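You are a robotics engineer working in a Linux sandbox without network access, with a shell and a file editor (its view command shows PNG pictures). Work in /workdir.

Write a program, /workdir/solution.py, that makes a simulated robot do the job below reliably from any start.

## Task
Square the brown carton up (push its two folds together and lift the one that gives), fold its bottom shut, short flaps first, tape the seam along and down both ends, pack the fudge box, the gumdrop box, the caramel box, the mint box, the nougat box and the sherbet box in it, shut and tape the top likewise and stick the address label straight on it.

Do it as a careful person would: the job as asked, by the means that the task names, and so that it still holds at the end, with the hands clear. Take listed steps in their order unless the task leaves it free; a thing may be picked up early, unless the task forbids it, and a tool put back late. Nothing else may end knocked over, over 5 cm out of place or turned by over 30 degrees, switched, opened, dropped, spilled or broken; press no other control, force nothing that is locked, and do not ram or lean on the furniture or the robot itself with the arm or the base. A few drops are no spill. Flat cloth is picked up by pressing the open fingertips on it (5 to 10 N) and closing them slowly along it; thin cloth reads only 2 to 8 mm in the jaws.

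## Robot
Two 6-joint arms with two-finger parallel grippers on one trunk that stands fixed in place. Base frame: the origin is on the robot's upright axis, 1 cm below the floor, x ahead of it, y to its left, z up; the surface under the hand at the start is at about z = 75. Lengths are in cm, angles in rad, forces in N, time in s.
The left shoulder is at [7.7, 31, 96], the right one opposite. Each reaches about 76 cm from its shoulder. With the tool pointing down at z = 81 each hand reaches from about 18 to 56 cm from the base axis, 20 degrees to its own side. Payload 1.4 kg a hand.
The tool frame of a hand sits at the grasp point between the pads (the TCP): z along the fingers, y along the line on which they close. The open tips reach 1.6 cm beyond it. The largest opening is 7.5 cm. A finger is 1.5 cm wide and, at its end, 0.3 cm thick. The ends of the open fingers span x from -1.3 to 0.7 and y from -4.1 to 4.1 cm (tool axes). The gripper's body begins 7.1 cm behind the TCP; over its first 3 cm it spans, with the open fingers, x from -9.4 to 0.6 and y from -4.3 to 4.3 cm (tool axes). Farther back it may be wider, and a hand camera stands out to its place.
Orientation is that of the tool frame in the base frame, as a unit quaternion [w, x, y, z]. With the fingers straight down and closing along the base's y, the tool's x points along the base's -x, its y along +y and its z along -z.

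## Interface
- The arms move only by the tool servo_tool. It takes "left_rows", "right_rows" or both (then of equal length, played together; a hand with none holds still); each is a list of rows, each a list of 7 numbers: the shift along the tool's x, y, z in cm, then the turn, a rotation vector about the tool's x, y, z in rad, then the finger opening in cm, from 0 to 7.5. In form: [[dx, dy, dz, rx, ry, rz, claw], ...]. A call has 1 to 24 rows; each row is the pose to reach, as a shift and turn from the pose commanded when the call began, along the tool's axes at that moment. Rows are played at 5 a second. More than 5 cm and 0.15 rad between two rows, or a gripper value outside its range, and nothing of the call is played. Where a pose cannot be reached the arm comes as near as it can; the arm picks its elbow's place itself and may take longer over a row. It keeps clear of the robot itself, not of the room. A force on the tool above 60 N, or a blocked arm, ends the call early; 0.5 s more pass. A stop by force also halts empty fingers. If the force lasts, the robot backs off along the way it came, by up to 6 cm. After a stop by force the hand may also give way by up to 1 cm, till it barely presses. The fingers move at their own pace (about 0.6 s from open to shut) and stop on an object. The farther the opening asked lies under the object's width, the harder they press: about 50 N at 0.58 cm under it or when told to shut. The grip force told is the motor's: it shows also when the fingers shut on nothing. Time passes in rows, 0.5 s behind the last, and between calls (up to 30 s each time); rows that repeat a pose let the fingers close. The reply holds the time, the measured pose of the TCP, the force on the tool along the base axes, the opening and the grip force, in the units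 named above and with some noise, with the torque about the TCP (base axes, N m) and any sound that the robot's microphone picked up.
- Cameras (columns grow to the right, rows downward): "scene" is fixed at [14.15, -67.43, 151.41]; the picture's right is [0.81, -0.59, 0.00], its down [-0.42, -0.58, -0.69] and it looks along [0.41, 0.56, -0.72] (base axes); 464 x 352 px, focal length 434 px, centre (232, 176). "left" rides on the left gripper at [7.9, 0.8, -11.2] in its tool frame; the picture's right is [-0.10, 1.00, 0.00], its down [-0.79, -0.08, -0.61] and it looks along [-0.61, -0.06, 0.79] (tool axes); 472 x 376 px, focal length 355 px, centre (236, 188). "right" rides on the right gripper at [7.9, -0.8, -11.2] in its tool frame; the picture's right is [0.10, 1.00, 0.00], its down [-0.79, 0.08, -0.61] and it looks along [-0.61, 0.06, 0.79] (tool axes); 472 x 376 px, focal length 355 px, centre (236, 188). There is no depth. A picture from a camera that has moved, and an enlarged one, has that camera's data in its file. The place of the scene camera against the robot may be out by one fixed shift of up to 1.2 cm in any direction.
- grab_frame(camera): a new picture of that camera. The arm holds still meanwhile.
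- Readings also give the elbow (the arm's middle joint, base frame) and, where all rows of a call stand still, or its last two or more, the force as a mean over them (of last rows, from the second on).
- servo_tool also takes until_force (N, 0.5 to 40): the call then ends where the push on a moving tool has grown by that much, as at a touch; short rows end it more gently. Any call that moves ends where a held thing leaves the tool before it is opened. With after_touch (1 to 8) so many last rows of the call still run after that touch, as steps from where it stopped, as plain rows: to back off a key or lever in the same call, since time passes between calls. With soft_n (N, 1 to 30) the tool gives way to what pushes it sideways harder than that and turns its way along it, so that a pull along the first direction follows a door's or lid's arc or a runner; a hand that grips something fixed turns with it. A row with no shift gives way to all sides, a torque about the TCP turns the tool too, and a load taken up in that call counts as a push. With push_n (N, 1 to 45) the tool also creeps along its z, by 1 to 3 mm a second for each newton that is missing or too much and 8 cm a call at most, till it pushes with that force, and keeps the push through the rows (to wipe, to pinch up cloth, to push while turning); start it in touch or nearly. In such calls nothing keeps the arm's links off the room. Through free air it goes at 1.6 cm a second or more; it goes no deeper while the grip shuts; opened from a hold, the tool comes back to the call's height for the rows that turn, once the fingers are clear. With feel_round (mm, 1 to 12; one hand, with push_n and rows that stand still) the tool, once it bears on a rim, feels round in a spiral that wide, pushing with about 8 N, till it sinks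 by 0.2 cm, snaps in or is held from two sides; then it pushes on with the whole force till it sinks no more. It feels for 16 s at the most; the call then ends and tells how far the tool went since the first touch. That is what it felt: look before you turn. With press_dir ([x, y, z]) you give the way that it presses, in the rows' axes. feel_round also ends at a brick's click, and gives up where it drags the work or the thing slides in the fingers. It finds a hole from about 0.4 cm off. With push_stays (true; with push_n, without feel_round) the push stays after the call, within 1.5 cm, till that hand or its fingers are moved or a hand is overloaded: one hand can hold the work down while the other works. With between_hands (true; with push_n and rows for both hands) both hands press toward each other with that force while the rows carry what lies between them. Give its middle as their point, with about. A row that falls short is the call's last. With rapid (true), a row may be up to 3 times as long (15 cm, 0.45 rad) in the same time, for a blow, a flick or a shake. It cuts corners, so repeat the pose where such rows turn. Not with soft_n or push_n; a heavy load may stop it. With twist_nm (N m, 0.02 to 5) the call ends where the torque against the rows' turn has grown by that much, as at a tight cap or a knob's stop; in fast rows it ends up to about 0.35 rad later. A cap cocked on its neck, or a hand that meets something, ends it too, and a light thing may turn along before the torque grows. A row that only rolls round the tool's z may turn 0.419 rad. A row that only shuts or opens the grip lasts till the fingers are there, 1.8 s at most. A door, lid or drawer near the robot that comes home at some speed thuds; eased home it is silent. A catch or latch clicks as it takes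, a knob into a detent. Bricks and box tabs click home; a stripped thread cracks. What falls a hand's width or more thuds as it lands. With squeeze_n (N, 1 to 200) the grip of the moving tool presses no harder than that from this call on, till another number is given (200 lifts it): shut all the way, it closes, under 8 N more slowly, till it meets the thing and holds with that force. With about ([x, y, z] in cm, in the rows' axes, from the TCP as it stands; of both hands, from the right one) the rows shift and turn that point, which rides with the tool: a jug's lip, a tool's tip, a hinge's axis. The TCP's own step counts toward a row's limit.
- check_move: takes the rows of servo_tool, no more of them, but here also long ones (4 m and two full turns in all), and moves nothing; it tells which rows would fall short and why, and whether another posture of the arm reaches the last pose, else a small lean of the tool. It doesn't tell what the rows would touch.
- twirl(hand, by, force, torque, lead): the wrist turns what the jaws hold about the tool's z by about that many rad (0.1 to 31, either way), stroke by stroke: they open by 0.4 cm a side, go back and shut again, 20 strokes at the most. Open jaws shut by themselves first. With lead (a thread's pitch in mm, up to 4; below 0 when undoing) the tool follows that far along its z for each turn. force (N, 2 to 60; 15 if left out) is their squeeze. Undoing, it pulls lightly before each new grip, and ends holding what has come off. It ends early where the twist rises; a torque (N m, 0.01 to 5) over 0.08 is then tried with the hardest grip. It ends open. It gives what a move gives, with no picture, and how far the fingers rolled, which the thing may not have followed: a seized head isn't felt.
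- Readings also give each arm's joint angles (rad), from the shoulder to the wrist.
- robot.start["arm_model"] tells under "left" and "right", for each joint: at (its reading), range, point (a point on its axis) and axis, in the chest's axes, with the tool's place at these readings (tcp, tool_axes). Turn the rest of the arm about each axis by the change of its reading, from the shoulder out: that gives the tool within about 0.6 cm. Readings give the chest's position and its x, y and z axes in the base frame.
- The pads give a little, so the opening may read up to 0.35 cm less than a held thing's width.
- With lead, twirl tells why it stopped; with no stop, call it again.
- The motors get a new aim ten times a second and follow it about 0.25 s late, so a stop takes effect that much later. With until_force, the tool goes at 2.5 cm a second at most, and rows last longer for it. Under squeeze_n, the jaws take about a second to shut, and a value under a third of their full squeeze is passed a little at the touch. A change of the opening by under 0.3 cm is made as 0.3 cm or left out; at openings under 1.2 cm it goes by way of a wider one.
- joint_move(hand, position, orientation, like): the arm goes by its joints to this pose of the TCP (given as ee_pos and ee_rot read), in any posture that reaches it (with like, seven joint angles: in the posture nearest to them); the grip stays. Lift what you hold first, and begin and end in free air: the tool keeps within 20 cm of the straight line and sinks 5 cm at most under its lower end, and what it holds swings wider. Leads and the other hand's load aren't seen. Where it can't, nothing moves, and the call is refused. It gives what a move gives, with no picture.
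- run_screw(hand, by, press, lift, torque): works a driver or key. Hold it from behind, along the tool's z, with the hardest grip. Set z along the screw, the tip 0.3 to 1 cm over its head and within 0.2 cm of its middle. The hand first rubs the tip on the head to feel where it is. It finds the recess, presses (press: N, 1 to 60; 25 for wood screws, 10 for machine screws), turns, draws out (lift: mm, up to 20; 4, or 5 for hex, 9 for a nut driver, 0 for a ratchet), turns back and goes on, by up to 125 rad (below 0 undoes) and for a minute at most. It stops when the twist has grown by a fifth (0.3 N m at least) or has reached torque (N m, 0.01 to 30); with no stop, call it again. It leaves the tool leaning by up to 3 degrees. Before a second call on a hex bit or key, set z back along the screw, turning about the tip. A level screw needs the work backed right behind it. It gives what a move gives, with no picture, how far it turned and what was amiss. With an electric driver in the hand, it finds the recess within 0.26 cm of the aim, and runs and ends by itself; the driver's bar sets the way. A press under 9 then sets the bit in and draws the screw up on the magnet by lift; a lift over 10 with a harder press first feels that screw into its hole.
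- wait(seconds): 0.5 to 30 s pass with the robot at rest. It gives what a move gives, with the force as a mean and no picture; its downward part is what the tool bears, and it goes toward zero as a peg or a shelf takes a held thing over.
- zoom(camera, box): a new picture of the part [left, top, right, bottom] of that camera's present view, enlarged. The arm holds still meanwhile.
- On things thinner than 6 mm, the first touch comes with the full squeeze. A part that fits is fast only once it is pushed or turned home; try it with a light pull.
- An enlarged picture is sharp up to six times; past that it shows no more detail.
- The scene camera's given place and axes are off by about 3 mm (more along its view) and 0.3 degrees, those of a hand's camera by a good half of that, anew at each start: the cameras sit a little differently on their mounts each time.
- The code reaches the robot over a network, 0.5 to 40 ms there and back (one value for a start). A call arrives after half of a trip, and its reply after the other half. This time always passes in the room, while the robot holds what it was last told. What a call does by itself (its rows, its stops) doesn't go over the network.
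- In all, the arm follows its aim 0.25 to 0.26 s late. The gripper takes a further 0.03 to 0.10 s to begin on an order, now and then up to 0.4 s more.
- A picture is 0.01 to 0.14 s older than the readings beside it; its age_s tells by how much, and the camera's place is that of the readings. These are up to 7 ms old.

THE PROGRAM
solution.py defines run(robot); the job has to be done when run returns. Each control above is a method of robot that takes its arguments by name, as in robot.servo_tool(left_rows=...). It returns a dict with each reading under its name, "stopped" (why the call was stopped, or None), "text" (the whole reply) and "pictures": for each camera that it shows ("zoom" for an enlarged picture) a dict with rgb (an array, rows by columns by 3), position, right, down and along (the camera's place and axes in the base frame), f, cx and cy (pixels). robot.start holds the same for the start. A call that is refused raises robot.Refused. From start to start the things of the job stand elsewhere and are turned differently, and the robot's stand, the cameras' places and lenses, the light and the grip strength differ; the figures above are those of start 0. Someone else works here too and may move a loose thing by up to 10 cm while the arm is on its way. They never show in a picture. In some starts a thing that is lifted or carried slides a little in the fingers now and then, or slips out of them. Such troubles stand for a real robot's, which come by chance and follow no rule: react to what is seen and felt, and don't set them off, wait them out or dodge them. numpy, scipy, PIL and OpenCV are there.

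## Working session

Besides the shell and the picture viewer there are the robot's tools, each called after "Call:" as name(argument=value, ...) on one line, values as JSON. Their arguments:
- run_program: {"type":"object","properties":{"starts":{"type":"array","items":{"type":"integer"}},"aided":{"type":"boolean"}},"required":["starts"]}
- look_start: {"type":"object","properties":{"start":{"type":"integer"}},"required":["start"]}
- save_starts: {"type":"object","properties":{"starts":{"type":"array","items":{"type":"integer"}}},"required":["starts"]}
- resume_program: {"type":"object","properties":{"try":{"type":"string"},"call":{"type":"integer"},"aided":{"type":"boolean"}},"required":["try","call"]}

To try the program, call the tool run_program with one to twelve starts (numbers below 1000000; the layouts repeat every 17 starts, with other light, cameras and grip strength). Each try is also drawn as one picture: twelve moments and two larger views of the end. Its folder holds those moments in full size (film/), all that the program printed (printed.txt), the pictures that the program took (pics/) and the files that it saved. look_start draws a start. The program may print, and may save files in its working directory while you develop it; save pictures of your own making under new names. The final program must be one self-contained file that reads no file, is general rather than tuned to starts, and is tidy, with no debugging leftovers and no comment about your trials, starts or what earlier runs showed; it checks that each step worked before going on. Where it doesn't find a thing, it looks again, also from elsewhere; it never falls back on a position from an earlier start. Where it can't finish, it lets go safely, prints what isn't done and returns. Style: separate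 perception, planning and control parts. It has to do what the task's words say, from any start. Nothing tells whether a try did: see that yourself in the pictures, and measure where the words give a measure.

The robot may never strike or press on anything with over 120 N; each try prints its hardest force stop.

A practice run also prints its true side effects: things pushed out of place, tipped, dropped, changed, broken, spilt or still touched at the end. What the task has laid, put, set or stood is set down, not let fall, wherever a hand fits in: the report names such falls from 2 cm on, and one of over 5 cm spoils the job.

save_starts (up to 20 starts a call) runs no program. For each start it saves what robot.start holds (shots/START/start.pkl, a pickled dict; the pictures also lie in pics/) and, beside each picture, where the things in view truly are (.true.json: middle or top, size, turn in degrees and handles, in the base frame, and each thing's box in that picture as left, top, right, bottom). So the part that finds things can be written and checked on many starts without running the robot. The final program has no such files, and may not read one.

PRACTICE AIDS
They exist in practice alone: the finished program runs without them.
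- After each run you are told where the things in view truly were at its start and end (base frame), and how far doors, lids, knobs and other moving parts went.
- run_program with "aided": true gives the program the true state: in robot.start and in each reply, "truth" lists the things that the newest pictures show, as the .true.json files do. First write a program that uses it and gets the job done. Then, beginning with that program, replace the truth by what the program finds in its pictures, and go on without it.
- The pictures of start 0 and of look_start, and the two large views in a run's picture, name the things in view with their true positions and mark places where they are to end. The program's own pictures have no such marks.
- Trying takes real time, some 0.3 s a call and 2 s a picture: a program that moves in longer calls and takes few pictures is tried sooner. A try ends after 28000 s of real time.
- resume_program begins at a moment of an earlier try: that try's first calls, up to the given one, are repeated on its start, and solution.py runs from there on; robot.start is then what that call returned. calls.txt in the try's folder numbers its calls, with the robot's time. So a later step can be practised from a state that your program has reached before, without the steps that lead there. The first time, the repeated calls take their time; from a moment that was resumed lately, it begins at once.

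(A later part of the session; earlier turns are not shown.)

```bash
cd /workdir && sed -n 1,420p src/j_job.py
```

```text
# =============================================================================================
# The job
# =============================================================================================

class Worker:
    """What all steps share: the workplace, the hands and eyes, and ways to try a thing again."""

    def __init__(self, robot):
        self.place = Workplace()
        self.hands = Hands(robot)
        self.eyes = Eyes(self.hands, self.place)
        self.spot = self.packing_spot = self.top_spot = None
        self.tried = collections.Counter()

    def room(self, *without):
        return room_of(self.place, *without)

    def room_for(self, hand, *without):
        """The room with the other arm in it, if that has to stay where it is."""
        other = OTHER[hand]
        return replace(self.room(*without), balls=self.hands.balls(other) if self.hands.busy(other) else ())

    def give_way(self, hand, tools):
        """Take an idle hand out of the way of the other one's poses."""
        hands = self.hands
        if not hands.busy(hand) and Room(0, balls=hands.balls(hand)).apart(*hands.arm[OTHER[hand]].swept(tools)).min() < 6:
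            hands.travel(hand, ASIDE[hand], self.room())

    def until(self, done, act, look=lambda: None, tries=3):
        """Act and look until the check is met; after trouble, let go and begin again from what is then seen."""
        trouble = None
        for _ in range(tries):
            if done():
                return
            try:
                act()
            except Trouble as caught:
                trouble = caught
                print(f'Trying again: {trouble}')
                self.let_go()
            look()
        if not done():
            raise trouble or Trouble('it did not work in several tries')

    def shape(self, done, act, tries=3, **spread):
        """The same for work on the carton; `spread` tells which of its measures may turn out otherwise."""
        seen = [self.place.carton]
        self.until(lambda: done(self.place.carton), act,
                   lambda: seen.append(self.eyes.look_at_carton(or_else=seen[-1:], **spread)), tries)

    def persist(self, act):
        """The same for an action that checks itself; gives its result."""
        results = []
        self.until(lambda: results, lambda: results.append(act()))
        return results[0]

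    def let_go(self, which=HANDS):
        """Stop pushing, open the fingers and draw the hands back. A hand that still carries something keeps it."""
        hands = self.hands
        for hand in which:
            if hands.load[hand] is None:
                with contextlib.suppress(Trouble):
                    hands.move(**{hand: hands.tool(hand)})
                    if hands.opening(hand) > 0.1 or hands.pinching[hand]:
                        hands.grip(**{hand: min(OPEN, hands.opening(hand) + 3)})
                    hands.draw_back(hand, 6, UP - 2 * hands.tool(hand)[:3, 2])
                hands.pinching[hand] = hands.holding_down[hand] = False

    def hold_down(self, hand, tool, force, gap, height):
        """Come down from the height, and keep pressing at this pose."""
        hands = self.hands
        hands.grip(**{hand: gap})
        hands.travel(hand, shift(z=height) @ tool, self.room())
        hands.move(**{hand: shift(z=height - 0.5) @ tool})
        tool = pose(place_of(tool - hands.tool(hand)) * [1, 1, 0]) @ tool
        hands.holding_down[hand] = True
        hands.move(**{hand: [hands.pressing(hand, shift(z=part * height) @ tool, -share * force * UP)
                             for part, share in ((0.5, 0), (0, 0.4), (0, 1))]}, step=1)

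    def lift_off(self, hand, height):
        """Stop holding something down."""
        hands, tool = self.hands, self.hands.tool(hand)
        if hands.holding_down[hand]:
            hands.move(**{hand: tool}, step=2)
            hands.draw_back(hand, height, UP - 0.4 * tool[:3, 2])
            hands.holding_down[hand] = False

    def survey(self):
        self.eyes.survey()
        self.spot, self.top_spot = (plan_closing_spot(self.hands.arm, self.place, upright) for upright in (False, True))
        self.packing_spot = plan_packing_spot(self.hands.arm, self.place)

    def clear_hands(self):
        for hand in HANDS:
            self.hands.travel(hand, REST[hand], self.room())


class BoxHandler(Worker):
    """Moves the boxes of sweets."""
    SQUEEZE = 5         # the boxes are of thin card

    def room_round(self, box):
        """The light carton gets a wide berth, as a mere brush would shift it or bend a flap."""
        carton = self.place.carton
        return self.room(box, carton).plus(carton.blocks(), spare=0 if carton.lying else 1.8)

    def take_box(self, name, hand, pick):
        hands, box = self.hands, self.place.boxes[name]
        hands.travel(OTHER[hand], REST[OTHER[hand]], self.room())
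        hands.grip(**{hand: OPEN})
        hands.travel(hand, shift(z=6) @ pick, self.room())
        if not self.eyes.still_there(hand, box, lambda view: like_box(view, name, box.place)):
            raise Trouble(f'the {name} box has been moved')
        if hands.lower(hand, pick, [4.8, 4.1, 3.6, 0]) > 1.3:
            raise Trouble(f'a finger has come down on the {name} box')
        hands.grip(self.SQUEEZE, **{hand: 0})
        hands.move(**{hand: shift(z=6) @ pick}, step=1.2)
        if not -1 < hands.opening(hand) - box.size[1] < 1.4:
            hands.move(**{hand: pick}, step=1.2)
            raise Trouble(f'the {name} box is not well in the hand')

    @contextlib.contextmanager
    def carrying_box(self, name, hand, pick, load):
        """After trouble on the way the box is put back or, if it has slipped out, expected under the hand."""
        hands, box = self.hands, self.place.boxes[name]
        self.take_box(name, hand, pick)
        hands.load[hand] = load
        try:
            yield
        except Trouble:
            with contextlib.suppress(Trouble):
                if hands.holds(hand):
                    hands.travel(hand, shift(z=5) @ pick, self.room(box), step=3)
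                    hands.move(**{hand: pick}, step=1.2)
            x, y, _ = place_of(hands.tool(hand))
            self.place.boxes[name] = replace(box, x=x, y=y, table=self.place.table)
            raise
        finally:
            hands.load[hand] = None

    def move_box(self, name, hand, goals, merits):
        hands, place, box = self.hands, self.place, self.place.boxes[name]
        room = self.room_round(box)
        index, pick, put = plan_transfer(hands.arm[hand], box, goals, merits, room, room, OPEN, neat=False)
        with self.carrying_box(name, hand, pick, box_load(box, inverse(put) @ goals[index])):
            hands.travel(hand, shift(z=5) @ put, self.room(box), step=3)
            if hands.lower(hand, put, [3.5, 0]) > 1.5:
                raise Trouble(f'something lies where the {name} box is to go')
        place.boxes[name] = replace(box.moved_to(goals[index]), table=goals[index][2, 3])
        hands.grip(**{hand: OPEN})
        hands.move(**{hand: shift(z=5) @ put})

    def nudge_box(self, name):
        hands = self.hands
        hand, goal, (hover, first, *tools) = plan_nudge(hands.arm, self.place.boxes[name], self.place)
        hands.travel(OTHER[hand], REST[OTHER[hand]], self.room())
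        hands.grip(**{hand: 0})
        hands.travel(hand, hover, self.room())
        hands.lower(hand, first, [2.5, 0])
        self.place.boxes[name] = goal
        hands.move(**{hand: tools}, step=0.8)

    def fetch_box(self, name, busy):
        """Bring a box to where the left hand reaches it well or, failing that, a stage nearer.

        The easiest way is taken; one that has been tried on this box before counts for less.
        """
        arms, place, box = self.hands.arm, self.place, self.eyes.look_at_box(name)
        ways = {'left': lambda: self.move_box(name, 'left', *free_spots(arms['left'], box, place, busy, self.packing_room(box))),
                'right': lambda: self.move_box(name, 'right', *handover_spots(box, place.carton)),
                'nudge': lambda: self.nudge_box(name)}
        ease = {**rate_hands(arms, box, place, self.room_round(box)), 'nudge': -0.32}
        for way in sorted(ease, key=lambda way: 0.1 * self.tried[name, way] - ease[way]):
            self.tried[name, way] += 1
            with contextlib.suppress(NoWay):
                return ways[way]()
            self.tried[name, way] -= 1
        raise NoWay(f'there is no way to get at the {name} box')

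    def packing_room(self, box):
        """The room in which the box will be picked up for packing."""
        return self.room(box, self.place.carton).plus(self.packing_spot.blocks(), spare=3.5)

    def lies_well(self, name, busy):
        box = self.place.boxes[name]
        grasps, comfort = rate_picks(self.hands.arm['left'], box, self.packing_room(box), neat=False)
        steep = grasps[:, 2, 2] < -cos(50)
        return distance_to([box], busy).min() > 0 and box.table < self.place.table + CARD and (comfort[steep] > 0.05).any()

    def gather_boxes(self):
        """Take the boxes off the ground that the carton will need, and bring them within the left hand's reach."""
        place, goal = self.place, plan_squaring_spot(self.place, self.spot)
        ways = [place.carton.moved_to(blend(place.carton.frame, goal.frame, part)) for part in (0, 0.3, 0.6, 1)]
        busy = busy_ground(*((way, (-21, 21), (-14.5, 14.5)) for way in ways[1:]), *((way, (-25, -21), (-5, 3)) for way in ways),
                           (goal, (-25, 5), (-16, 16)), (self.spot, (-21, 19), (-14, 14)),
                           (plan_rolling_spot(place, self.spot), (-14, 14), (-26, 11)), self.packing_area())
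        for name in 2 * sorted(BOXES, key=lambda name: norm(place.boxes[name].place - place_of(self.hands.arm['left'].base))):
            self.until(lambda: self.lies_well(name, busy), lambda: self.fetch_box(name, busy), self.eyes.check_boxes, tries=6)

    def packing_area(self):
        return self.packing_spot, (-20, 19), (-14, 11)


class Packer(BoxHandler):
    """Puts the boxes into the carton with the left hand."""

    def plan_packing(self, box, packed):
        """The hand leans toward the middle, as the open fingers are wider than the box."""
        arm, carton = self.hands.arm['left'], self.place.carton
        release, panels = box.size[1] + 0.8, carton.blocks()[:8]
        tilt, turn, closer = grid([-6, -3, 0, 3, 6, 9, 12], [0, 180], [0, 0.35, 0.7] if packed.x < 3 else [0])
        goals = (carton.frame @ packed.frame @ shift(closer, 0, 0.3 + 0.07 * np.abs(tilt))
                 @ rot_x(7 * np.sign(packed.y)) @ rot_y(tilt) @ rot_z(turn))
        room, entrance = (self.room(box, carton).plus(panels[::2], spare=0.2).plus(panels[1::2], spare=vec(0, spare, 0.3))
                          for spare in ((0.7, 1) if packed.x < 3 else (2, 2)))
        index, pick, put = plan_transfer(arm, box, goals, -0.006 * np.abs(tilt) - 0.15 * closer,
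                                         self.room_round(box), room, release, neat=True)
        load = box_load(box, inverse(put) @ goals[index])
        return pick, load, plan_entry(arm, carton, put, max(1.8, 4.4 - packed.table), entrance, release), put

    def pack_box(self, name):
        hands, place = self.hands, self.place
        box = self.eyes.look_at_box(name)
        packed = packing_place(place.carton, box)
        try:
            pick, load, entry, put = self.plan_packing(box, packed)
        except NoWay:
            self.fetch_box(name, busy_ground(self.packing_area()))
            return
        with self.carrying_box(name, 'left', pick, load):
            hands.travel('left', entry[0], self.room(box), step=3)
            hands.move(left=entry[1:], step=1.5)
            put = pose(place_of(entry[-1] - hands.tool('left')) * [1, 1, 0.5]) @ put
            hands.move(left=put, step=0.8)
        place.boxes[name] = replace(box.moved_to(place.carton.frame @ packed.frame), table=place.table + packed.table)
        hands.grip(left=hands.opening('left') + 1)
        hands.move(left=[shift(z=2) @ put, *entry[-2::-1]], step=2)

    def pack(self, name):
        place = self.place
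        self.until(lambda: place.carton.holds(place.boxes[name]), lambda: self.pack_box(name), tries=6)
        box = place.boxes.pop(name)
        place.carton = replace(place.carton, contents=(*place.carton.contents, packing_place(place.carton, box)))
        self.eyes.look_at_carton(['left'], x=1, y=1, yaw=3)


class GunHandler(Worker):
    """Takes up the tape gun and lays it down."""
    grasp = gun_home = gun_rest = None

    def bearing_gun(self, gun_pose, force=np.zeros(3)):
        """The pose to aim at so that the sagging arm has the gun here and pushes with its roller."""
        in_tool = inverse(self.grasp)
        return self.hands.arm['right'].exerting(gun_pose @ self.grasp, (Gun.WEIGHT * UP, apply(in_tool, Gun.WEIGHT_AT)),
                                                (force, apply(in_tool, Gun.ROLLER)))

    def take_gun(self, hanging, goal):
        hands = self.hands
        hands.grip(right=OPEN)
        gun = self.eyes.look_at_gun()
        if hanging and not gun.is_near(goal, 3, 8):
            self.move_gun(goal)
            gun = self.eyes.look_at_gun()
        self.grasp = HANGING_GRASP if hanging else plan_gun_grasp(hands.arm['right'], self.room(gun), gun, goal)
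        pick = gun.own_frame @ self.grasp
        hands.travel('right', shift(z=8) @ pick, self.room())
        hands.move(right=shift(z=5) @ pick)
        if not self.eyes.still_there('right', gun, like_gun):
            raise Trouble('the tape gun has been moved')
        hands.move(right=pose(place_of(shift(z=5) @ pick - hands.tool('right'))) @ pick, step=1.5)
        hands.grip(right=0)
        if not 1.4 < hands.opening('right') < 2.8:
            raise Trouble('the tape gun is not well in the hand')
        hands.move(right=[self.bearing_gun(shift(z=up) @ gun.own_frame) for up in (1, 10)], step=1)
        hands.load['right'], self.place.gun = gun_load(self.grasp), None

    def lay_gun(self, gun):
        hands = self.hands
        hands.travel('right', self.bearing_gun(shift(z=10) @ gun.own_frame), self.room(), step=3)
        hands.move(right=[self.bearing_gun(shift(z=1) @ gun.own_frame), gun.own_frame @ self.grasp], step=1)
        hands.grip(right=6)
        hands.load['right'], self.place.gun = None, gun
        hands.move(right=shift(z=9) @ gun.own_frame @ self.grasp)

    @contextlib.contextmanager
    def carrying_gun(self, hanging, goal):
        """Take up the gun, and lay it at the goal afterwards, also after trouble."""
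        hands = self.hands
        self.persist(lambda: self.take_gun(hanging, goal))
        try:
            yield
            self.lay_gun(goal)
        except Trouble:
            self.let_go(['left'])
            if hands.load['right'] is not None and hands.holds('right'):
                hands.draw_back('right', 8, UP)
                self.lay_gun(goal)
            elif not self.place.gun:
                hands.load['right'], self.place.gun = None, goal.moved_to(hands.tool('right') @ inverse(self.grasp))
            raise

    def move_gun(self, goal):
        with self.carrying_gun(False, goal):
            pass

    def ready_gun(self):
        """Turn the gun aside so that it can be gripped for taping."""
        self.gun_home = self.eyes.look_at_gun()
        self.gun_rest = plan_gun_rest(self.hands.arm['right'], self.place, self.spot)
        self.persist(lambda: self.move_gun(self.gun_rest))

    def return_gun(self):
        self.persist(lambda: self.move_gun(self.gun_home))


class Erector(BoxHandler):
    """Squares the carton, stands it up and turns it over."""

    def squeeze_folds(self, carton, pitches, force, corner=0.):
        """Aims for both hands that push the two folds toward each other."""
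        tools = {'left': fold_touch(carton, 'left', pitches['left'], corner, -0.5),
                 'right': fold_touch(carton, 'right', pitches['right'], corner, -0.5 - 2.5 * ramp(corner, 25, 90))}
        way = unit(place_of(tools['right'] - tools['left']))
        forces = {'left': force * carton.way(1, 0, 0) - 2 * UP, 'right': -force * way}
        return {hand: self.hands.pressing(hand, tools[hand], forces[hand]) for hand in HANDS}

    def fold_pitch(self, hand, corners):
        carton = self.place.carton
        return plan_fold_pitch(self.hands.arm[hand], lambda pitch: [fold_touch(carton, hand, pitch, corner, up, 1.5)
                                                                    for corner in corners for up in (4, 0.5)], self.room(carton), 0)

    def slide_flat(self, goal):
        """Between two pads, which grip the card where the fingers' outsides would slip."""
        hands, carton = self.hands, self.place.carton
        ways = [carton.moved_to(blend(carton.frame, goal.frame, part)) for part in np.linspace(0, 1, 6)]
        stations = [(carton, 4, 1.5), (carton, -0.3, 1.5), *((way, -0.3) for way in ways), (goal, 0, 1.5), (goal, 4, 1.5)]
        paths, aims, pull = {}, {}, 2 * unit(goal.place - carton.place)
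        for hand in HANDS:
            pitch = plan_fold_pitch(hands.arm[hand], lambda pitch: [fold_clasp(way, hand, pitch, up, 1.5) for way in (carton, goal)
                                                                    for up in (4, 0.5)], self.room(carton), OPEN, 0)
            paths[hand] = [fold_clasp(way, hand, pitch, *offsets) for way, *offsets in stations]
            forces = [-3 * UP, carton.way(-6 * SIDE[hand], 0, -3), *(way.way(-7 * SIDE[hand], 0, -1.5) + pull for way in ways[1:])]
            aims[hand] = [hands.pressing(hand, tool, force) for tool, force in zip(paths[hand][1:], forces)]
        hands.grip(left=OPEN, right=OPEN)
        for hand in HANDS:
            hands.travel(hand, paths[hand][0], self.room())
        hands.move(**{hand: aims[hand][0] for hand in HANDS}, step=1.2)
        hands.move(**{hand: aims[hand][1] for hand in HANDS}, step=0.8)
        hands.move(**{hand: aims[hand][2:] for hand in HANDS}, step=0.8)
        self.place.carton = ways[-1]
        hands.move(**{hand: paths[hand][-2:] for hand in HANDS}, step=1.2)

    def unfold(self):
        """Push the folds together, lift the right one as it gives, and lead it up until the walls stand."""
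        hands, carton = self.hands, self.place.carton
        corner = carton.corner if carton.corner > 8 else 0
        pitches = {hand: self.fold_pitch(hand, (corner, 45, 90)) for hand in HANDS}
        hands.grip(left=0, right=0)
        for hand in HANDS:
            hands.travel(hand, fold_touch(carton, hand, pitches[hand], corner, 4, 1.5), self.room())
        hands.move(**{hand: fold_touch(carton, hand, pitches[hand], corner, -0.5, 1.5) for hand in HANDS}, step=1.2)
        hands.move(**self.squeeze_folds(carton, pitches, 4 if corner else 8, corner), step=1)
        if not corner:
            corner, spans = 32, []
            for force in range(8, 42, 3):
                hands.move(**self.squeeze_folds(carton, pitches, force, corner), step=1)
                spans.append(norm(hands.fingertip('left') - hands.fingertip('right')) + 0.06 * force)
                if spans[-1] < min(spans[0] - 0.6, carton.length + carton.width + 1):
                    break
        aims = [self.squeeze_folds(carton, pitches, 4, now) for now in np.linspace(corner + 3, 94, 7)]
        hands.move(**{hand: [aim[hand] for aim in aims] for hand in HANDS}, step=1.2)
        hands.wait(4)
        hands.move(right=[self.squeeze_folds(carton, pitches, 0, now)['right'] for now in (85, 70, 55)], step=1.2)
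        self.place.carton = carton.opened_to(50)
        hands.draw_back('left', 5)
        hands.draw_back('right', 5, carton.way(1, 0, 1))

    def overbend(self):
        """Lean the walls so far over that they spring back to square.

        The left hand keeps the carton from sliding until the right one can do so by pressing down on it.
        """
        hands, carton = self.hands, self.place.carton
        stations = [(carton.corner, 3, STRADDLE_GAP, 3), *((corner, 1.6, STRADDLE_GAP) for corner in np.linspace(carton.corner, 104, 4)),
                    (104, 0, STRADDLE_GAP), *((corner, 0, OPEN) for corner in (104, 114, 124, 136)), (88, 3, OPEN, 3)]
        pitch = plan_fold_pitch(hands.arm['right'], lambda pitch: [fold_straddle(carton, pitch, *station) for station in stations],
                                self.room(carton), OPEN, 5)
        hover, *tools, clear = (fold_straddle(carton, pitch, *station) for station in stations)
        rising, leaning, pitch = tools[:5], tools[5:], self.fold_pitch('left', [104])
        hands.grip(left=0, right=STRADDLE_GAP)
        hands.travel('left', fold_touch(carton, 'left', pitch, 104, 3, 2.5), self.room())
        hands.move(left=[fold_touch(carton, 'left', pitch, 104, up, 0.3) for up in (1, -0.7)], step=1.2)
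        hands.travel('right', hover, self.room())
        self.place.carton = carton.opened_to(104)
        for tool, press in zip(rising, (0, 0, 0, 0, 10)):
            hands.insist(right=hands.pressing('right', tool, carton.way(-3, 0, -press)), step=1)
        hands.gap['right'] = OPEN
        hands.insist(right=hands.pressing('right', leaning[0], carton.way(-1, 0, -12)), step=1)
        hands.draw_back('left', 8, carton.way(-1, 0, 0.7))
        hands.travel('left', ASIDE['left'], self.room())
        hands.move(right=[hands.pressing('right', tool, carton.way(-1, 0, -press)) for tool, press in zip(leaning[1:], (12, 11, 10))],
                   step=0.8)
        hands.wait(7)
        hands.move(right=[*leaning[:0:-1], clear], step=1.2)
        self.place.carton = carton.opened_to(90)

    def square_up(self):
        goal = plan_squaring_spot(self.place, self.spot)
        self.eyes.look_at_carton(x=3, y=3)
        self.shape(lambda carton: carton.is_near(goal, 2.5, 7), lambda: self.slide_flat(goal), 4, x=3, y=3)
        self.shape(lambda carton: carton.corner > 28, self.unfold, corner=15, y=3)
        self.shape(lambda carton: carton.corner > 84, self.overbend, corner=10, y=3)

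    def take_flap(self, hand, tools):
        """Begin a planned pinch; gives the poses that remain."""
        hands = self.hands
        self.give_way(OTHER[hand], tools)
        hands.grip(**{hand: PINCH_GAP})
        hands.travel(hand, tools[0], self.room())
        hands.move(**{hand: tools[1]}, step=1.5)
```

```bash
cd /workdir && cat src/b_arm.py
```

```text
# =============================================================================================
# Model of the arms
# =============================================================================================

HANDS = ('left', 'right')
OTHER = {'left': 'right', 'right': 'left'}
SIDE = {'left': -1, 'right': 1}
JOINT_RANGE = np.array([[-2.58, -1.535, 0.035, -1.535, -1.535, -2.059],
                        [2.58, 2.059, 3.054, 1.535, 1.535, 2.059]])
STIFFNESS = np.array([8000, 8000, 8000, 1000, 1000, 1000.])     # N cm per rad
UPPER_ARM, FOREARM, WRIST_LINK, ELBOW_SET = 26.4, 25.22, 7.4, 0.24
WRIST_TO_TOOL = np.array([4.4, 0, 16.62])
FINGERTIP = np.array([-0.3, 0, 1.6])
OPEN = 7.5
ASIDE = {hand: np.array([-1.1 * SIDE[hand], -0.4, 1.8, 1.1, 0, 0]) for hand in HANDS}
REST = {hand: np.array([-2.05 * SIDE[hand], -0.5, 1.95, 1.1, 0, 0]) for hand in HANDS}
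PEDESTAL = Block(shift(2, 0, 85), np.array([15.3, 50, 4]))
TRUNK = Block(shift(-5.5, 0, 135), np.array([4, 4, 45]))

# Balls (x, y, z, radius) in the tool frame that cover the hand and one shut finger.
HAND_BALLS = np.array([[-4.4, 0, -14.5, 3.3], [-4.4, 0, -11.5, 3.3], [-7, 2.6, -8.8, 2.6],
                       [-7, -2.6, -8.8, 2.6], [-1.8, 2.6, -8.8, 2.6], [-1.8, -2.6, -8.8, 2.6],
                       *([out, 0, -12.2, 1.4] for out in (0.5, 2, 3.5, 5, 6.5)), [8.3, 0, -11.7, 2.2]])
FINGER_BALLS = np.array([[-4.5, 1, -5.3, 2], [-1.7, 1, -4, 2], [-1, 0.8, -2, 1.5],
                         [-0.5, 0.5, -0.3, 1], [-0.3, 0.3, 1, 0.7]])
LINK_RADIUS = 3.8


def joint_margin(joints):
    return np.minimum(joints - JOINT_RANGE[0], JOINT_RANGE[1] - joints).min(-1)


def fingertip_at(point, attitude):
    """Tool pose that has the fingertip at the point."""
    return pose(point, attitude[..., :3, :3]) @ pose(-FINGERTIP)


def tip_grip(attitude, way):
    """Above 0 if a fingertip that presses this way touches with its rubber end."""
    edge, side, end = np.moveaxis(unit(way) @ attitude[..., :3, :3], -1, 0)
    return np.where(end > 0, 1 - np.hypot(edge / np.where(edge > 0, 0.64, 0.45), side / 0.9), -1)


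def tip_glide(attitude, way):
    """Above 0 if it touches with its smooth outside, or its smooth edge on the camera's side."""
    edge, side, end = np.moveaxis(unit(way) @ attitude[..., :3, :3], -1, 0)
    return np.minimum(np.maximum(edge - 0.78, np.abs(side) - 0.92), end - 0.22)


def tip_lead(attitude, way):
    """Above 0 if it does not trail so much that the finger's flank would ride up on the thing."""
    return attitude[..., :3, 2] @ unit(way) + 0.15


def hand_camera(hand):
    """The camera's pose in the tool frame."""
    along, right = unit([-0.61, 0.06 * SIDE[hand], 0.79]), unit([0.1 * SIDE[hand], 1, 0])
    right = unit(right - along * (along @ right))
    return pose([7.9, -0.8 * SIDE[hand], -11.2], np.c_[right, np.cross(along, right), along])


class Arm:
    """Kinematics of one arm, given the errors of its mount and of its joint readings."""

    def __init__(self, hand, mount_error=np.zeros(6), joint_error=np.zeros(6)):
        self.base = shift(6, -30 * SIDE[hand], 96) @ twist(mount_error)
        self.joint_error = np.radians(joint_error)

    def chain(self, joints):
        """Tool pose, and the points shoulder, elbow, wrist, hand root and wrist motor."""
        q = np.moveaxis(joints + self.joint_error, -1, 0)
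        swing = self.base[:3, :3] @ spin(2, q[0])
        shoulder = place_of(self.base) + 2 * swing[..., 0]
        elbow = shoulder + UPPER_ARM * (swing @ spin(1, q[1]))[..., 2]
        wrist = elbow + FOREARM * (swing @ spin(1, q[1] + q[2] - ELBOW_SET))[..., 2]
        link = swing @ spin(1, q[1] + q[2] + q[3])
        root = wrist + WRIST_LINK * link[..., 2]
        axes = link @ spin(0, q[4]) @ spin(2, q[5])
        return pose(root + axes @ WRIST_TO_TOOL, axes), (shoulder, elbow, wrist, root, root - 6.5 * link[..., 0])

    def tool(self, joints):
        return self.chain(joints)[0]

    def solve(self, tool):
        """Joint readings for a tool pose, and the margin to their limits (below 0: out of reach)."""
        local = inverse(self.base) @ tool
        root = apply(local, -WRIST_TO_TOOL)
        swing = np.arctan2(root[..., 1], root[..., 0])
        axes = spin(2, -swing) @ local[..., :3, :3]
        pitch = np.arctan2(axes[..., 0, 2], axes[..., 2, 2]) % (2 * np.pi)
        out = norm(root[..., :2]) - 2 - WRIST_LINK * np.sin(pitch)
        up = root[..., 2] - WRIST_LINK * np.cos(pitch)
        span = np.hypot(out, up)
        bend = np.arccos(np.clip((span ** 2 - UPPER_ARM ** 2 - FOREARM ** 2) / (2 * UPPER_ARM * FOREARM), -1, 1))
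        lean = np.arctan2(out, up) - np.arctan2(FOREARM * np.sin(bend), UPPER_ARM + FOREARM * np.cos(bend))
        joints = np.stack([swing, lean, bend + ELBOW_SET, pitch - lean - bend - ELBOW_SET,
                           -np.arcsin(np.clip(axes[..., 1, 2], -1, 1)),
                           np.arctan2(axes[..., 1, 0], axes[..., 1, 1])], -1) - self.joint_error
        return joints, np.minimum(joint_margin(joints), (UPPER_ARM + FOREARM - span) / 10)

    def balls(self, joints, gap, load=None):
        """Middles and radii of balls that cover the load, arm and hand; the fingertips come last."""
        tool, (shoulder, elbow, wrist, root, motor) = self.chain(joints)
        parts = np.linspace(0.2, 1, 5)
        links = np.stack([shoulder + part * (elbow - shoulder) for part in parts[1:]]
                         + [elbow + part * (wrist - elbow) for part in parts] + [root, motor], -2)
        finger = FINGER_BALLS + [0, gap / 2, 0, 0]
        fingers = np.stack([finger, finger * [1, -1, 1, 1]], 1).reshape(-1, 4)
        local = np.vstack(([] if load is None else [load]) + [HAND_BALLS, fingers])
        return (np.concatenate([links, apply(tool, local[:, :3])], -2),
                np.r_[np.full(links.shape[-2] - 2, LINK_RADIUS), 3.4, 3.4, local[:, 3]])

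    def swept(self, tools, gap=0., load=None):
        """The balls of all these tool poses together."""
        middles, radii = self.balls(self.solve(np.reshape(tools, (-1, 4, 4)))[0], gap, load)
        return middles.reshape(-1, 3), np.tile(radii, len(middles))

    def straining(self, tool, *forces):
        """The joint angles to aim at so that the soft arm, stopped at `tool`, exerts each (force, tool point)."""
        joints = self.solve(tool)[0]
        changes = (self.tool(joints[..., None, :] + 1e-5 * np.eye(6)) - self.tool(joints)[..., None, :, :]) / 1e-5
        return joints + sum(apply(changes, point) @ force for force, point in forces) / STIFFNESS

    def exerting(self, tool, *forces):
        return self.tool(self.straining(tool, *forces))
```

```bash
cd /workdir && sed -n 420,830p src/j_job.py
```

```text
        hands.move(**{hand: tools[1]}, step=1.5)
        hands.pinch(hand)
        return tools[2:]

    def tip_upright(self, goal):
        """Take the upper flap that faces the robot, and roll the carton onto its far end."""
        hands, carton = self.hands, self.place.carton
        states = standing_up(carton, goal, 30)
        _, first, *tools, clear = plan_pinch(hands.arm['left'], 'F', states, self.room(carton), 0.03)
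        hands.travel('right', ASIDE['right'], self.room())
        hands.grip(left=6)
        bent, straight = (place_of(state.flap_frame('F') @ shift(z=carton.flap - 1.5)) for state in (states[0][1], carton))
        astride = pose(straight - bent) @ first
        hovers = pose(carton.way(*grid([0, 3, -3], [-5, -4, -3], 0))) @ astride
        hands.travel('left', hovers[np.minimum(hands.arm['left'].solve(hovers)[1], 0.05).argmax()], self.room())
        hands.move(left=[astride, first @ shift(y=2 * np.sign(first[2, 1]))], step=1)
        hands.gap['left'] = 2
        hands.move(left=first, step=0.7)
        hands.pinch('left')
        hands.move(left=tools, step=0.7, turn=0.05)
        self.place.carton = replace(carton.moved_to(goal.frame), lying=False)
        hands.unpinch('left', clear)

    def stand_bottom_up(self):
        self.shape(lambda carton: not carton.lying, lambda: self.tip_upright(self.spot), x=3, y=3, yaw=8, corner=6, F=8)

    def stand_on_bottom(self):
        self.shape(lambda carton: not carton.lying, lambda: self.tip_upright(self.packing_spot), x=2, y=2, yaw=6, F=8, N=4)

    def take_between_tips(self, plan, goal, squeeze):
        """Set both fingertips on the carton; gives each hand's planned poses from there on, and the aims that squeeze at them."""
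        hands, carton = self.hands, self.place.carton
        paths = {hand: plan(hands.arm[hand], hand, carton, goal, self.room(carton), squeeze) for hand in HANDS}
        ways = unit(apply(paths['right'], FINGERTIP) - apply(paths['left'], FINGERTIP))
        aims = {hand: [hands.pressing(hand, tool, -squeeze * SIDE[hand] * way) for tool, way in zip(paths[hand], ways)][1:-1]
                for hand in HANDS}
        hands.grip(left=0, right=0)
        self.give_way('left', paths['right'][:1])
        for hand in ('right', 'left'):
            hands.travel(hand, paths[hand][0], self.room())
        hands.move(**{hand: paths[hand][1] for hand in HANDS}, step=0.7)
        return {hand: paths[hand][1:] for hand in HANDS}, aims

    def slide_standing(self, goal):
        """Between two fingertips, which at the end make up for what they have lagged."""
        hands, carton = self.hands, self.place.carton
        paths, aims = self.take_between_tips(plan_slide, goal, 6)
        targets = {hand: goal.point(apply(inverse(carton.frame), hands.fingertip(hand))[0], -SIDE[hand] * (goal.width / 2 + CARD), 0)
                   for hand in HANDS}
        hands.move(**aims, step=0.7)
        lags = {hand: pose((targets[hand] - hands.fingertip(hand)) * [1, 1, 0]) for hand in HANDS}
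        self.place.carton = carton.moved_to(goal.frame)
        hands.move(**{hand: lags[hand] @ aims[hand][-1] for hand in HANDS}, step=0.7)
        hands.move(**{hand: lags[hand] @ paths[hand][-2:] for hand in HANDS}, step=0.7)

    def set_on_spot(self, spot):
        leeway = iter(((2, 3), (2.5, 4), (3.5, 5), (5, 8)))
        self.shape(lambda carton: carton.is_near(spot, *next(leeway)), lambda: self.slide_standing(spot), x=2, y=2, yaw=5)

    def roll_over(self):
        """A quarter turn between two fingertips."""
        self.set_on_spot(self.spot)
        goal = plan_rolling_spot(self.place, self.spot)
        paths, aims = self.take_between_tips(plan_roll, goal, 8)
        self.hands.move(**{hand: aims[hand][0] for hand in HANDS}, step=0.7)
        self.hands.move(**{hand: aims[hand][1:] for hand in HANDS}, step=0.7)
        self.place.carton = replace(goal, corner=self.place.carton.corner)
        self.hands.move(**{hand: paths[hand][-2:] for hand in HANDS}, step=0.7)

    def lay_on_side(self):
        self.shape(lambda carton: carton.lying, self.roll_over, x=3, y=3, yaw=6)


class Folder(Erector):
    """Folds the flaps of the standing carton's upper end."""
    CREASE = 50         # a fresh crease is too stiff for a push; pinched and bent this far, it gives
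    CREASED = 15        # it then stays bent by more than this
    FOLDED = 45         # and by more than this once it has been pressed shut
    OVERBEND = 152      # from this far in, a flap springs back to about shut

    def plan_crease(self, hand, name, carton, room, angle=CREASE):
        """Take the flap where it is, bring the carton into the given state, bend the flap and ease it back."""
        states = folding(carton, name, angle)
        return plan_pinch(self.hands.arm[hand], name, [(np.eye(4), self.place.carton), *states, states[-2]], room)

    def crease(self, hand, name, carton=None, angle=CREASE):
        hands, carton = self.hands, carton or self.place.carton
        *tools, back, clear = self.take_flap(hand, self.plan_crease(hand, name, carton, self.room_for(hand, self.place.carton), angle))
        self.place.carton = replace(carton, **{name: sprung_back(angle)})
        hands.move(**{hand: [hands.pressing(hand, tool, -3 * UP) for tool in tools]}, step=1, turn=0.07)
        hands.wait(3)
        hands.move(**{hand: back}, step=1)
        hands.unpinch(hand, clear)

    def flare(self, name, limit):
        """Bend a flap outward, unless its angle is under the limit."""
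        self.shape(lambda carton: getattr(carton, name) < limit, lambda: self.crease('left', name, angle=1.5 * limit - 24), **{name: 6})

    def spread_flaps(self):
        """The left one makes room for the hand's camera."""
        for name, limit in (('N', 1), ('F', 1), ('L', -7)):
            self.flare(name, limit)

    def crease_short_flap(self, name, act):
        """A long flap that leans in would jam it. After a failure, one that seems upright is flared as well."""
        limits = iter((2, -4, -4))

        def attempt():
            limit = next(limits)
            self.flare('N', limit)
            self.flare('F', limit)
            act()

        self.shape(lambda carton: getattr(carton, name) > self.CREASED, attempt, **{name: 15})

    def crease_and_square(self):
        """The left hand holds a long flap, so that the right one can pull the walls square as it begins on its flap."""
        carton, arms = self.place.carton, self.hands.arm
        square = carton.opened_to(90)
        room = self.room(carton)
        room = replace(room, balls=arms['right'].swept(self.plan_crease('right', 'R', square, room), PINCH_GAP))
        clear, = self.take_flap('left', plan_pinch(arms['left'], 'F', [(np.eye(4), carton)], room))
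        self.crease('right', 'R', square)
        self.hands.unpinch('left', clear)

    def plan_push(self, hand, name, states, rooms, across):
        """The poses of a push on a short flap, and the aims that give it the force needed."""
        tools = plan_flap_push(self.hands.arm[hand], hand, name, states, rooms, across)
        return tools, np.array([self.hands.pressing(hand, tool, force * state.flap_frame(name)[:3, 1])
                                for tool, force, state in zip(tools, (0, 1, 3, 3, 3, 3, 3.5), states)])

    def push_short_flaps(self, left, right, across=0., last_room=None):
        """Both at once, so that the carton stays put; gives the aims of each hand, which stays at the last."""
        hands, carton = self.hands, self.place.carton
        angles = np.minimum(np.linspace(min(carton.L, carton.R, 70) + 18, left, 6)[:, None], (left, right))
        states, room = [carton] + [replace(carton, L=now[0], R=now[1]) for now in angles], self.room(carton)
        tools, left_aims = self.plan_push('left', 'L', states, [room] * len(states), 0)
        rooms = [replace(room, balls=hands.arm['left'].swept(tool)) for tool in tools]
        if last_room:
            rooms[-1] = replace(last_room, balls=tuple(map(np.concatenate, zip(rooms[-1].balls, last_room.balls))))
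        aims = {'left': left_aims, 'right': self.plan_push('right', 'R', states, rooms, across)[1]}
        hands.grip(left=0, right=0)
        self.give_way('left', aims['right'][:1])
        for hand in ('right', 'left'):
            hands.travel(hand, aims[hand][0], self.room())
        hands.move(**{hand: aims[hand][1:] for hand in HANDS}, step=1, turn=0.1)
        hands.wait(6)
        return aims

    def shut_short_flaps(self):
        aims = self.push_short_flaps(self.OVERBEND, self.OVERBEND)
        self.hands.move(**{hand: aims[hand][-2::-1] for hand in HANDS}, step=1.5)
        self.place.carton = replace(self.place.carton, corner=90, L=90, R=90)

    def fold_short_bottom_flaps(self):
        self.crease_short_flap('R', self.crease_and_square)
        self.crease_short_flap('L', lambda: self.crease('right', 'L'))
        self.shape(lambda carton: min(carton.L, carton.R) > 80, self.shut_short_flaps, L=12, R=12)

    def shut_and_hold_short_flaps(self):
        """The boxes keep the right flap from being pushed far in, so the right hand stays on it."""
        hands, shut = self.hands, replace(self.place.carton, L=90, R=94)
        if hands.holding_down['right']:
            self.lift_off('right', 11)
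            self.place.carton = replace(self.place.carton, R=sprung_back(shut.R))
        arm, room = hands.arm['left'], self.room(self.place.carton)
        to_come = [*plan_pinch(arm, 'F', folding(shut, 'F', self.CREASE), room),
                   *plan_flap_press(arm, 'left', replace(shut, F=sprung_back(self.CREASE)), 'F', room)]
        room = replace(room, balls=arm.swept(to_come, PINCH_GAP)).plus(shut.sweep('F'), spare=0.8)
        aims = self.push_short_flaps(self.OVERBEND, shut.R, -3.8, room)
        hands.move(left=aims['left'][-2::-1], step=1.5)
        self.place.carton = shut
        if hands.fingertip('right')[2] > shut.table + shut.top + 2:
            raise Trouble('the right flap does not go down')
        hands.holding_down['right'] = True

    def fold_short_top_flaps(self):
        self.set_on_spot(self.top_spot)
        for name in 'RL':
            self.crease_short_flap(name, lambda: self.crease('right', name))
        self.shape(lambda carton: carton.L > 75 and self.hands.holding_down['right'], self.shut_and_hold_short_flaps, L=12, R=12)

    def press_flap(self, hand, name):
        """The fingertip grips, so it can press nearly plumb and hardly pushes the carton away."""
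        hands, carton = self.hands, self.place.carton
        hover, *tools, clear = plan_flap_press(hands.arm[hand], hand, carton, name, self.room_for(hand, carton))
        self.give_way(OTHER[hand], tools)
        hands.grip(**{hand: 0})
        hands.travel(hand, hover, self.room())
        forces = vec(0, [0, 0.5, 2.5, 2.5, 1.5, 0.5], [0, 0, -5, -7, -8, -10]) @ carton.hinge(name)[:3, :3].T
        hands.move(**{hand: [hands.pressing(hand, tool, force) for tool, force in zip(tools, forces)]}, step=0.8)
        hands.wait(6)
        hands.move(**{hand: [*tools[:-4:-1], clear]}, step=1.2)
        self.place.carton = replace(carton, **{name: sprung_back(90)})

    def crease_long_flap(self, name, spot):
        """As far as the hand can go; the pinch also draws the carton to the spot."""
        for angle in range(78, self.CREASE, -4):
            with contextlib.suppress(NoWay):
                return self.crease('left', name, self.place.carton.moved_to(spot.frame), angle)
        return self.crease('left', name, self.place.carton.moved_to(spot.frame))

    def fold_far_flap(self, spot):
        self.shape(lambda carton: carton.F > self.CREASED, lambda: self.crease_long_flap('F', spot), F=12)
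        self.shape(lambda carton: carton.F > self.FOLDED, lambda: self.press_flap('left', 'F'), F=12)

    def press_near_flap(self):
        """The far flap has kept it from being creased far, so it takes a harder push. The left hand holds the carton against that."""
        hands, shut = self.hands, replace(self.place.carton, F=90)
        room = self.room(self.place.carton)
        to_come = hands.arm['right'].swept(plan_flap_press(hands.arm['right'], 'right', shut, 'N', room))
        hold = plan_far_hold(hands.arm['left'], shut, replace(room, balls=to_come))
        self.give_way('right', from_above(hold, 7))
        self.hold_down('left', hold, 15, 0, 7)
        self.place.carton = shut
        self.press_flap('right', 'N')
        self.lift_off('left', 8)
        self.place.carton = replace(self.place.carton, F=sprung_back(90))

    def fold_near_flap(self, spot):
        self.shape(lambda carton: carton.N > self.CREASED, lambda: self.crease_long_flap('N', spot), N=12)
        self.shape(lambda carton: carton.N > self.FOLDED, self.press_near_flap, N=12, F=6)
        self.set_on_spot(spot)

    def fold_long_bottom_flaps(self):
        self.fold_far_flap(self.spot)
        self.fold_near_flap(self.spot)

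    def fold_long_top_flaps(self):
        self.fold_far_flap(self.place.carton)
        self.lift_off('right', 11)
        self.fold_near_flap(self.top_spot)


class Taper(GunHandler):
    """Runs one strip of tape up the right end, along the seam and down the left end."""
    PRESS = 12.5

    def roller(self):
        """The roller's place in the carton's frame, with heights counted from the shut flaps."""
        carton = self.place.carton
        return apply(inverse(carton.frame) @ self.hands.tool('right') @ inverse(self.grasp), Gun.ROLLER) - carton.top * UP

    def roller_aim(self, along, up, dip, push=0., press=0.):
        carton = self.place.carton
        return self.bearing_gun(pose(carton.way(*self.trim)) @ gun_on_seam(carton, along, carton.top + up, dip),
                                carton.way(push, 0, -press))

    def roll(self, *stations):
        """Lead the roller through the stations, then learn how far it has strayed from the seam."""
        self.hands.move(right=[self.roller_aim(*station) for station in stations], step=1, turn=0.08)
        self.trim[1] -= 0.5 * np.clip(self.roller()[1], -0.6, 0.6)

    def gun_room(self, stations):
        """The room for the left hand while the gun goes through the stations."""
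        carton = self.place.carton
        tools = [self.roller_aim(*station[:count]) for station in stations for count in (3, 5)]
        return replace(self.room(carton), balls=self.hands.arm['right'].swept(tools, 2.2, self.hands.load['right']))

    def tape_first_half(self):
        hands, carton, radius = self.hands, self.place.carton, Gun.ROLLER_RADIUS
        wall = carton.end + radius
        hold = plan_seam_hold(hands.arm['left'], carton, self.gun_room([(wall, radius, FIRST_DIP), (2, radius, FIRST_DIP)]))
        self.hold_down('left', hold, 16, OPEN, 7)
        self.place.carton = carton = replace(carton, N=90, F=90)
        self.roll((wall + 2, -TAB, FIRST_DIP))
        self.trim[2] = -0.7 * np.clip(self.roller()[2] + TAB, -1.5, 1.5)
        self.roll((wall + 1, -TAB, FIRST_DIP))
        self.roll((wall, -TAB, FIRST_DIP), (wall, -TAB, FIRST_DIP, -5.5))
        self.roll((wall, 1 - TAB, FIRST_DIP, -5.5, -1), (wall, -0.5, FIRST_DIP, -5.5, -1))
        edge = self.roller()[0] - radius
        self.roll((wall, -0.5, FIRST_DIP, -2.5, -1), (wall, radius, FIRST_DIP, -2.5, -1))
        for up, push in ((0.3, -3), (0.6, -3.3), (1, -3.6), (1.6, -4)):
            if self.roller()[0] > edge + 0.1:
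                self.roll((wall, radius + up, FIRST_DIP, push, -1))
        if self.roller()[0] > edge + 0.3:
            raise Trouble('the roller does not get over the edge')
        along = min(self.roller()[0], edge - 0.4)
        self.roll((along, radius, FIRST_DIP, -0.7, self.PRESS))
        for along in np.linspace(along, 2, 3)[1:]:
            self.roll((along, radius, FIRST_DIP, -1.3, self.PRESS))
        self.lift_off('left', 4)

    def tape_second_half(self):
        hands, carton, radius = self.hands, self.place.carton, Gun.ROLLER_RADIUS
        wall = carton.end + radius
        stations = [(along, radius, dip) for along, dip in np.linspace((2, FIRST_DIP), (0.6 - carton.end, LAST_DIP), 5)]
        room = self.gun_room(stations + [(-wall, -TAB, LAST_DIP)]).plus(carton.blocks())
        hold = plan_hold(hands.arm['left'], carton.point(-8, 6.8, carton.top), room, 18, 4, least=-0.4)
        self.hold_down('left', hold, 18, 0, 4)
        for station, press in zip(stations[1:], np.linspace(self.PRESS, 9.5, 4)):
            self.roll((*station, -1, press))
        along, _, top = self.roller() - radius * UP
        self.roll((along, radius, LAST_DIP), (-wall - 0.5, radius, LAST_DIP))
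        self.roll((-wall - 0.5, top - 1.7, LAST_DIP))
        self.roll((-wall, top - 1.7, LAST_DIP, 5.5, 0.5))
        self.roll((-wall, top + 1 - TAB, LAST_DIP + 1, 5.5, 1))
        self.roll((-wall, top - TAB, 55, 5.5, 0.5))
        self.roll((-wall, top - TAB, 55), (-wall - 3, top - TAB, 55))
        self.roll((-wall - 4, 7, 70))
        self.lift_off('left', 4)

    def lay_strip(self):
        hands, self.trim = self.hands, np.zeros(3)
        hands.travel('left', ASIDE['left'], self.room())
        with self.carrying_gun(True, self.gun_rest):
            hands.travel('right', self.roller_aim(self.place.carton.end + 6, -TAB, FIRST_DIP), self.room(), step=3)
            self.tape_first_half()
            self.tape_second_half()
            hands.travel('left', ASIDE['left'], self.room())

    def tape(self):
        self.shape(lambda carton: min(carton.N, carton.F) > 80 and self.eyes.look_at_tape(), self.lay_strip, N=14, F=14)


class Labeller(Worker):
    """Sticks the label on the carton's top. Its glue takes only where it is pressed."""
    RUB = 7

    def take_label(self, pick):
        hands, label = self.hands, self.place.label
        hands.grip(right=4)
        hands.travel('right', pose(label.way(-4.5, 0, 0)) @ pick, self.room())
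        if not self.eyes.still_there('right', label, lambda view: like_paper(view, label)):
            raise Trouble('the label has been moved')
        hands.move(right=pick, step=1)
        hands.pinch('right')
        hands.move(right=peeling(label, pick, [2, 4, 6, 9.5]), step=0.6)

    def lay_label(self, goal, put):
        """Unroll it from its far end, again if it comes to lie askew; gives it as it lies, and the pinch."""
        hands, heights = self.hands, [8.5, 6.2, 5, 4, 3, 2, 1]
        self.give_way('left', [put])
        hands.travel('right', peeling(goal, put, heights[0] + 2), self.room().plus(self.place.carton.blocks(), spare=5), step=3)
        for tries_left in (2, 1, 0):
            hands.move(right=peeling(goal, put, heights), step=0.6)
            label = self.eyes.look_at_laid_label(replace(goal, bent=18))
            if label.is_near(goal, 1, 2.5) or not tries_left:
                return replace(label, bent=0), put
            hands.move(right=peeling(goal, put, heights[::-1]), step=0.6)
            put = goal.frame @ inverse(label.frame) @ put

    def stick_label(self):
        hands = self.hands
        self.eyes.look_at_carton()
        self.eyes.look_at_label()
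        goal, pick, put, pin = plan_labelling(hands.arm, self.place)
        self.take_label(pick)
        label, put = self.lay_label(goal, put)
        pin = fingertip_at(label.point(LABEL_PIN, 0, label.height), pin)
        self.hold_down('left', pin, 8, 0, 4)
        hands.gap['right'], hands.pinching['right'] = 1.4, False
        hands.move(right=pose(label.way([0, 0, 0, -2, -4, -4], 0, [1.3, 1.5, 1.5, 1.8, 2.5, 6])) @ put, step=0.5)
        self.lift_off('left', 4)
        return label

    def rub_label_on(self, label):
        """Stroke it with the left fingertip, away from where it already sticks and from its middle line outward."""
        hands = self.hands
        self.clear_hands()
        label = self.eyes.look_at_laid_label(label)
        corners = label.face @ pose(rectangle(label.LENGTH + 1, label.WIDTH - 1))
        tool = plan_touch(hands.arm['left'], corners, self.room(), -self.RUB * UP, tip_glide)[0]
        hands.travel('left', fingertip_at(label.point(LABEL_PIN, 0, label.height + 4), tool), self.room())
        for across in (0, 1.5, -1.5, 3, -3):
            tools = fingertip_at(label.point([5, 5, 5, -6, -6], [0, 0, across, across, across], label.height), tool)
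            above = shift(z=1.8) @ tools
            hands.move(left=[above[0], *hands.pressing('left', tools, -self.RUB * UP), above[-1]], step=0.9)
        hands.draw_back('left', 4, UP)

    def label(self):
        label = self.persist(self.stick_label)
        self.persist(lambda: self.rub_label_on(label))
        if abs(wrap(self.eyes.look_at_laid_label(label).yaw - self.eyes.look_at_carton().yaw, 180)) > 6:
            raise Trouble('the label is askew')


class Job(Folder, Packer, Taper, Labeller):

    def steps(self):
        return [('look over the table', self.survey),
                ('lay the tape gun ready', self.ready_gun),
                ('make room for the carton', self.gather_boxes),
                ('square the carton up', self.square_up),
                ('stand it bottom up', self.stand_bottom_up),
                ('fold the short bottom flaps', self.fold_short_bottom_flaps),
                ('fold the long bottom flaps', self.fold_long_bottom_flaps),
                ('tape the bottom', self.tape),
                ('lay the carton on its side', self.lay_on_side),
                ('stand it on its bottom', self.stand_on_bottom),
                ('spread the top flaps', self.spread_flaps),
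                *((f'pack the {name} box', lambda name=name: self.pack(name)) for name in BOXES),
                ('fold the short top flaps', self.fold_short_top_flaps),
                ('fold the long top flaps', self.fold_long_top_flaps),
                ('tape the top', self.tape),
                ('stick the label on', self.label),
                ('put the tape gun back', self.return_gun),
                ('take the hands clear', self.clear_hands)]


def run(robot):
    job = Job(robot)
    steps = job.steps()
    for index, (_, step) in enumerate(steps):
        try:
            step()
        except Trouble as trouble:
            job.let_go()
            print(f'Stopped, as {trouble}. Not done: ' + '; '.join(what for what, _ in steps[index:]))
            return
    print('The carton is packed, taped and labelled.')
```

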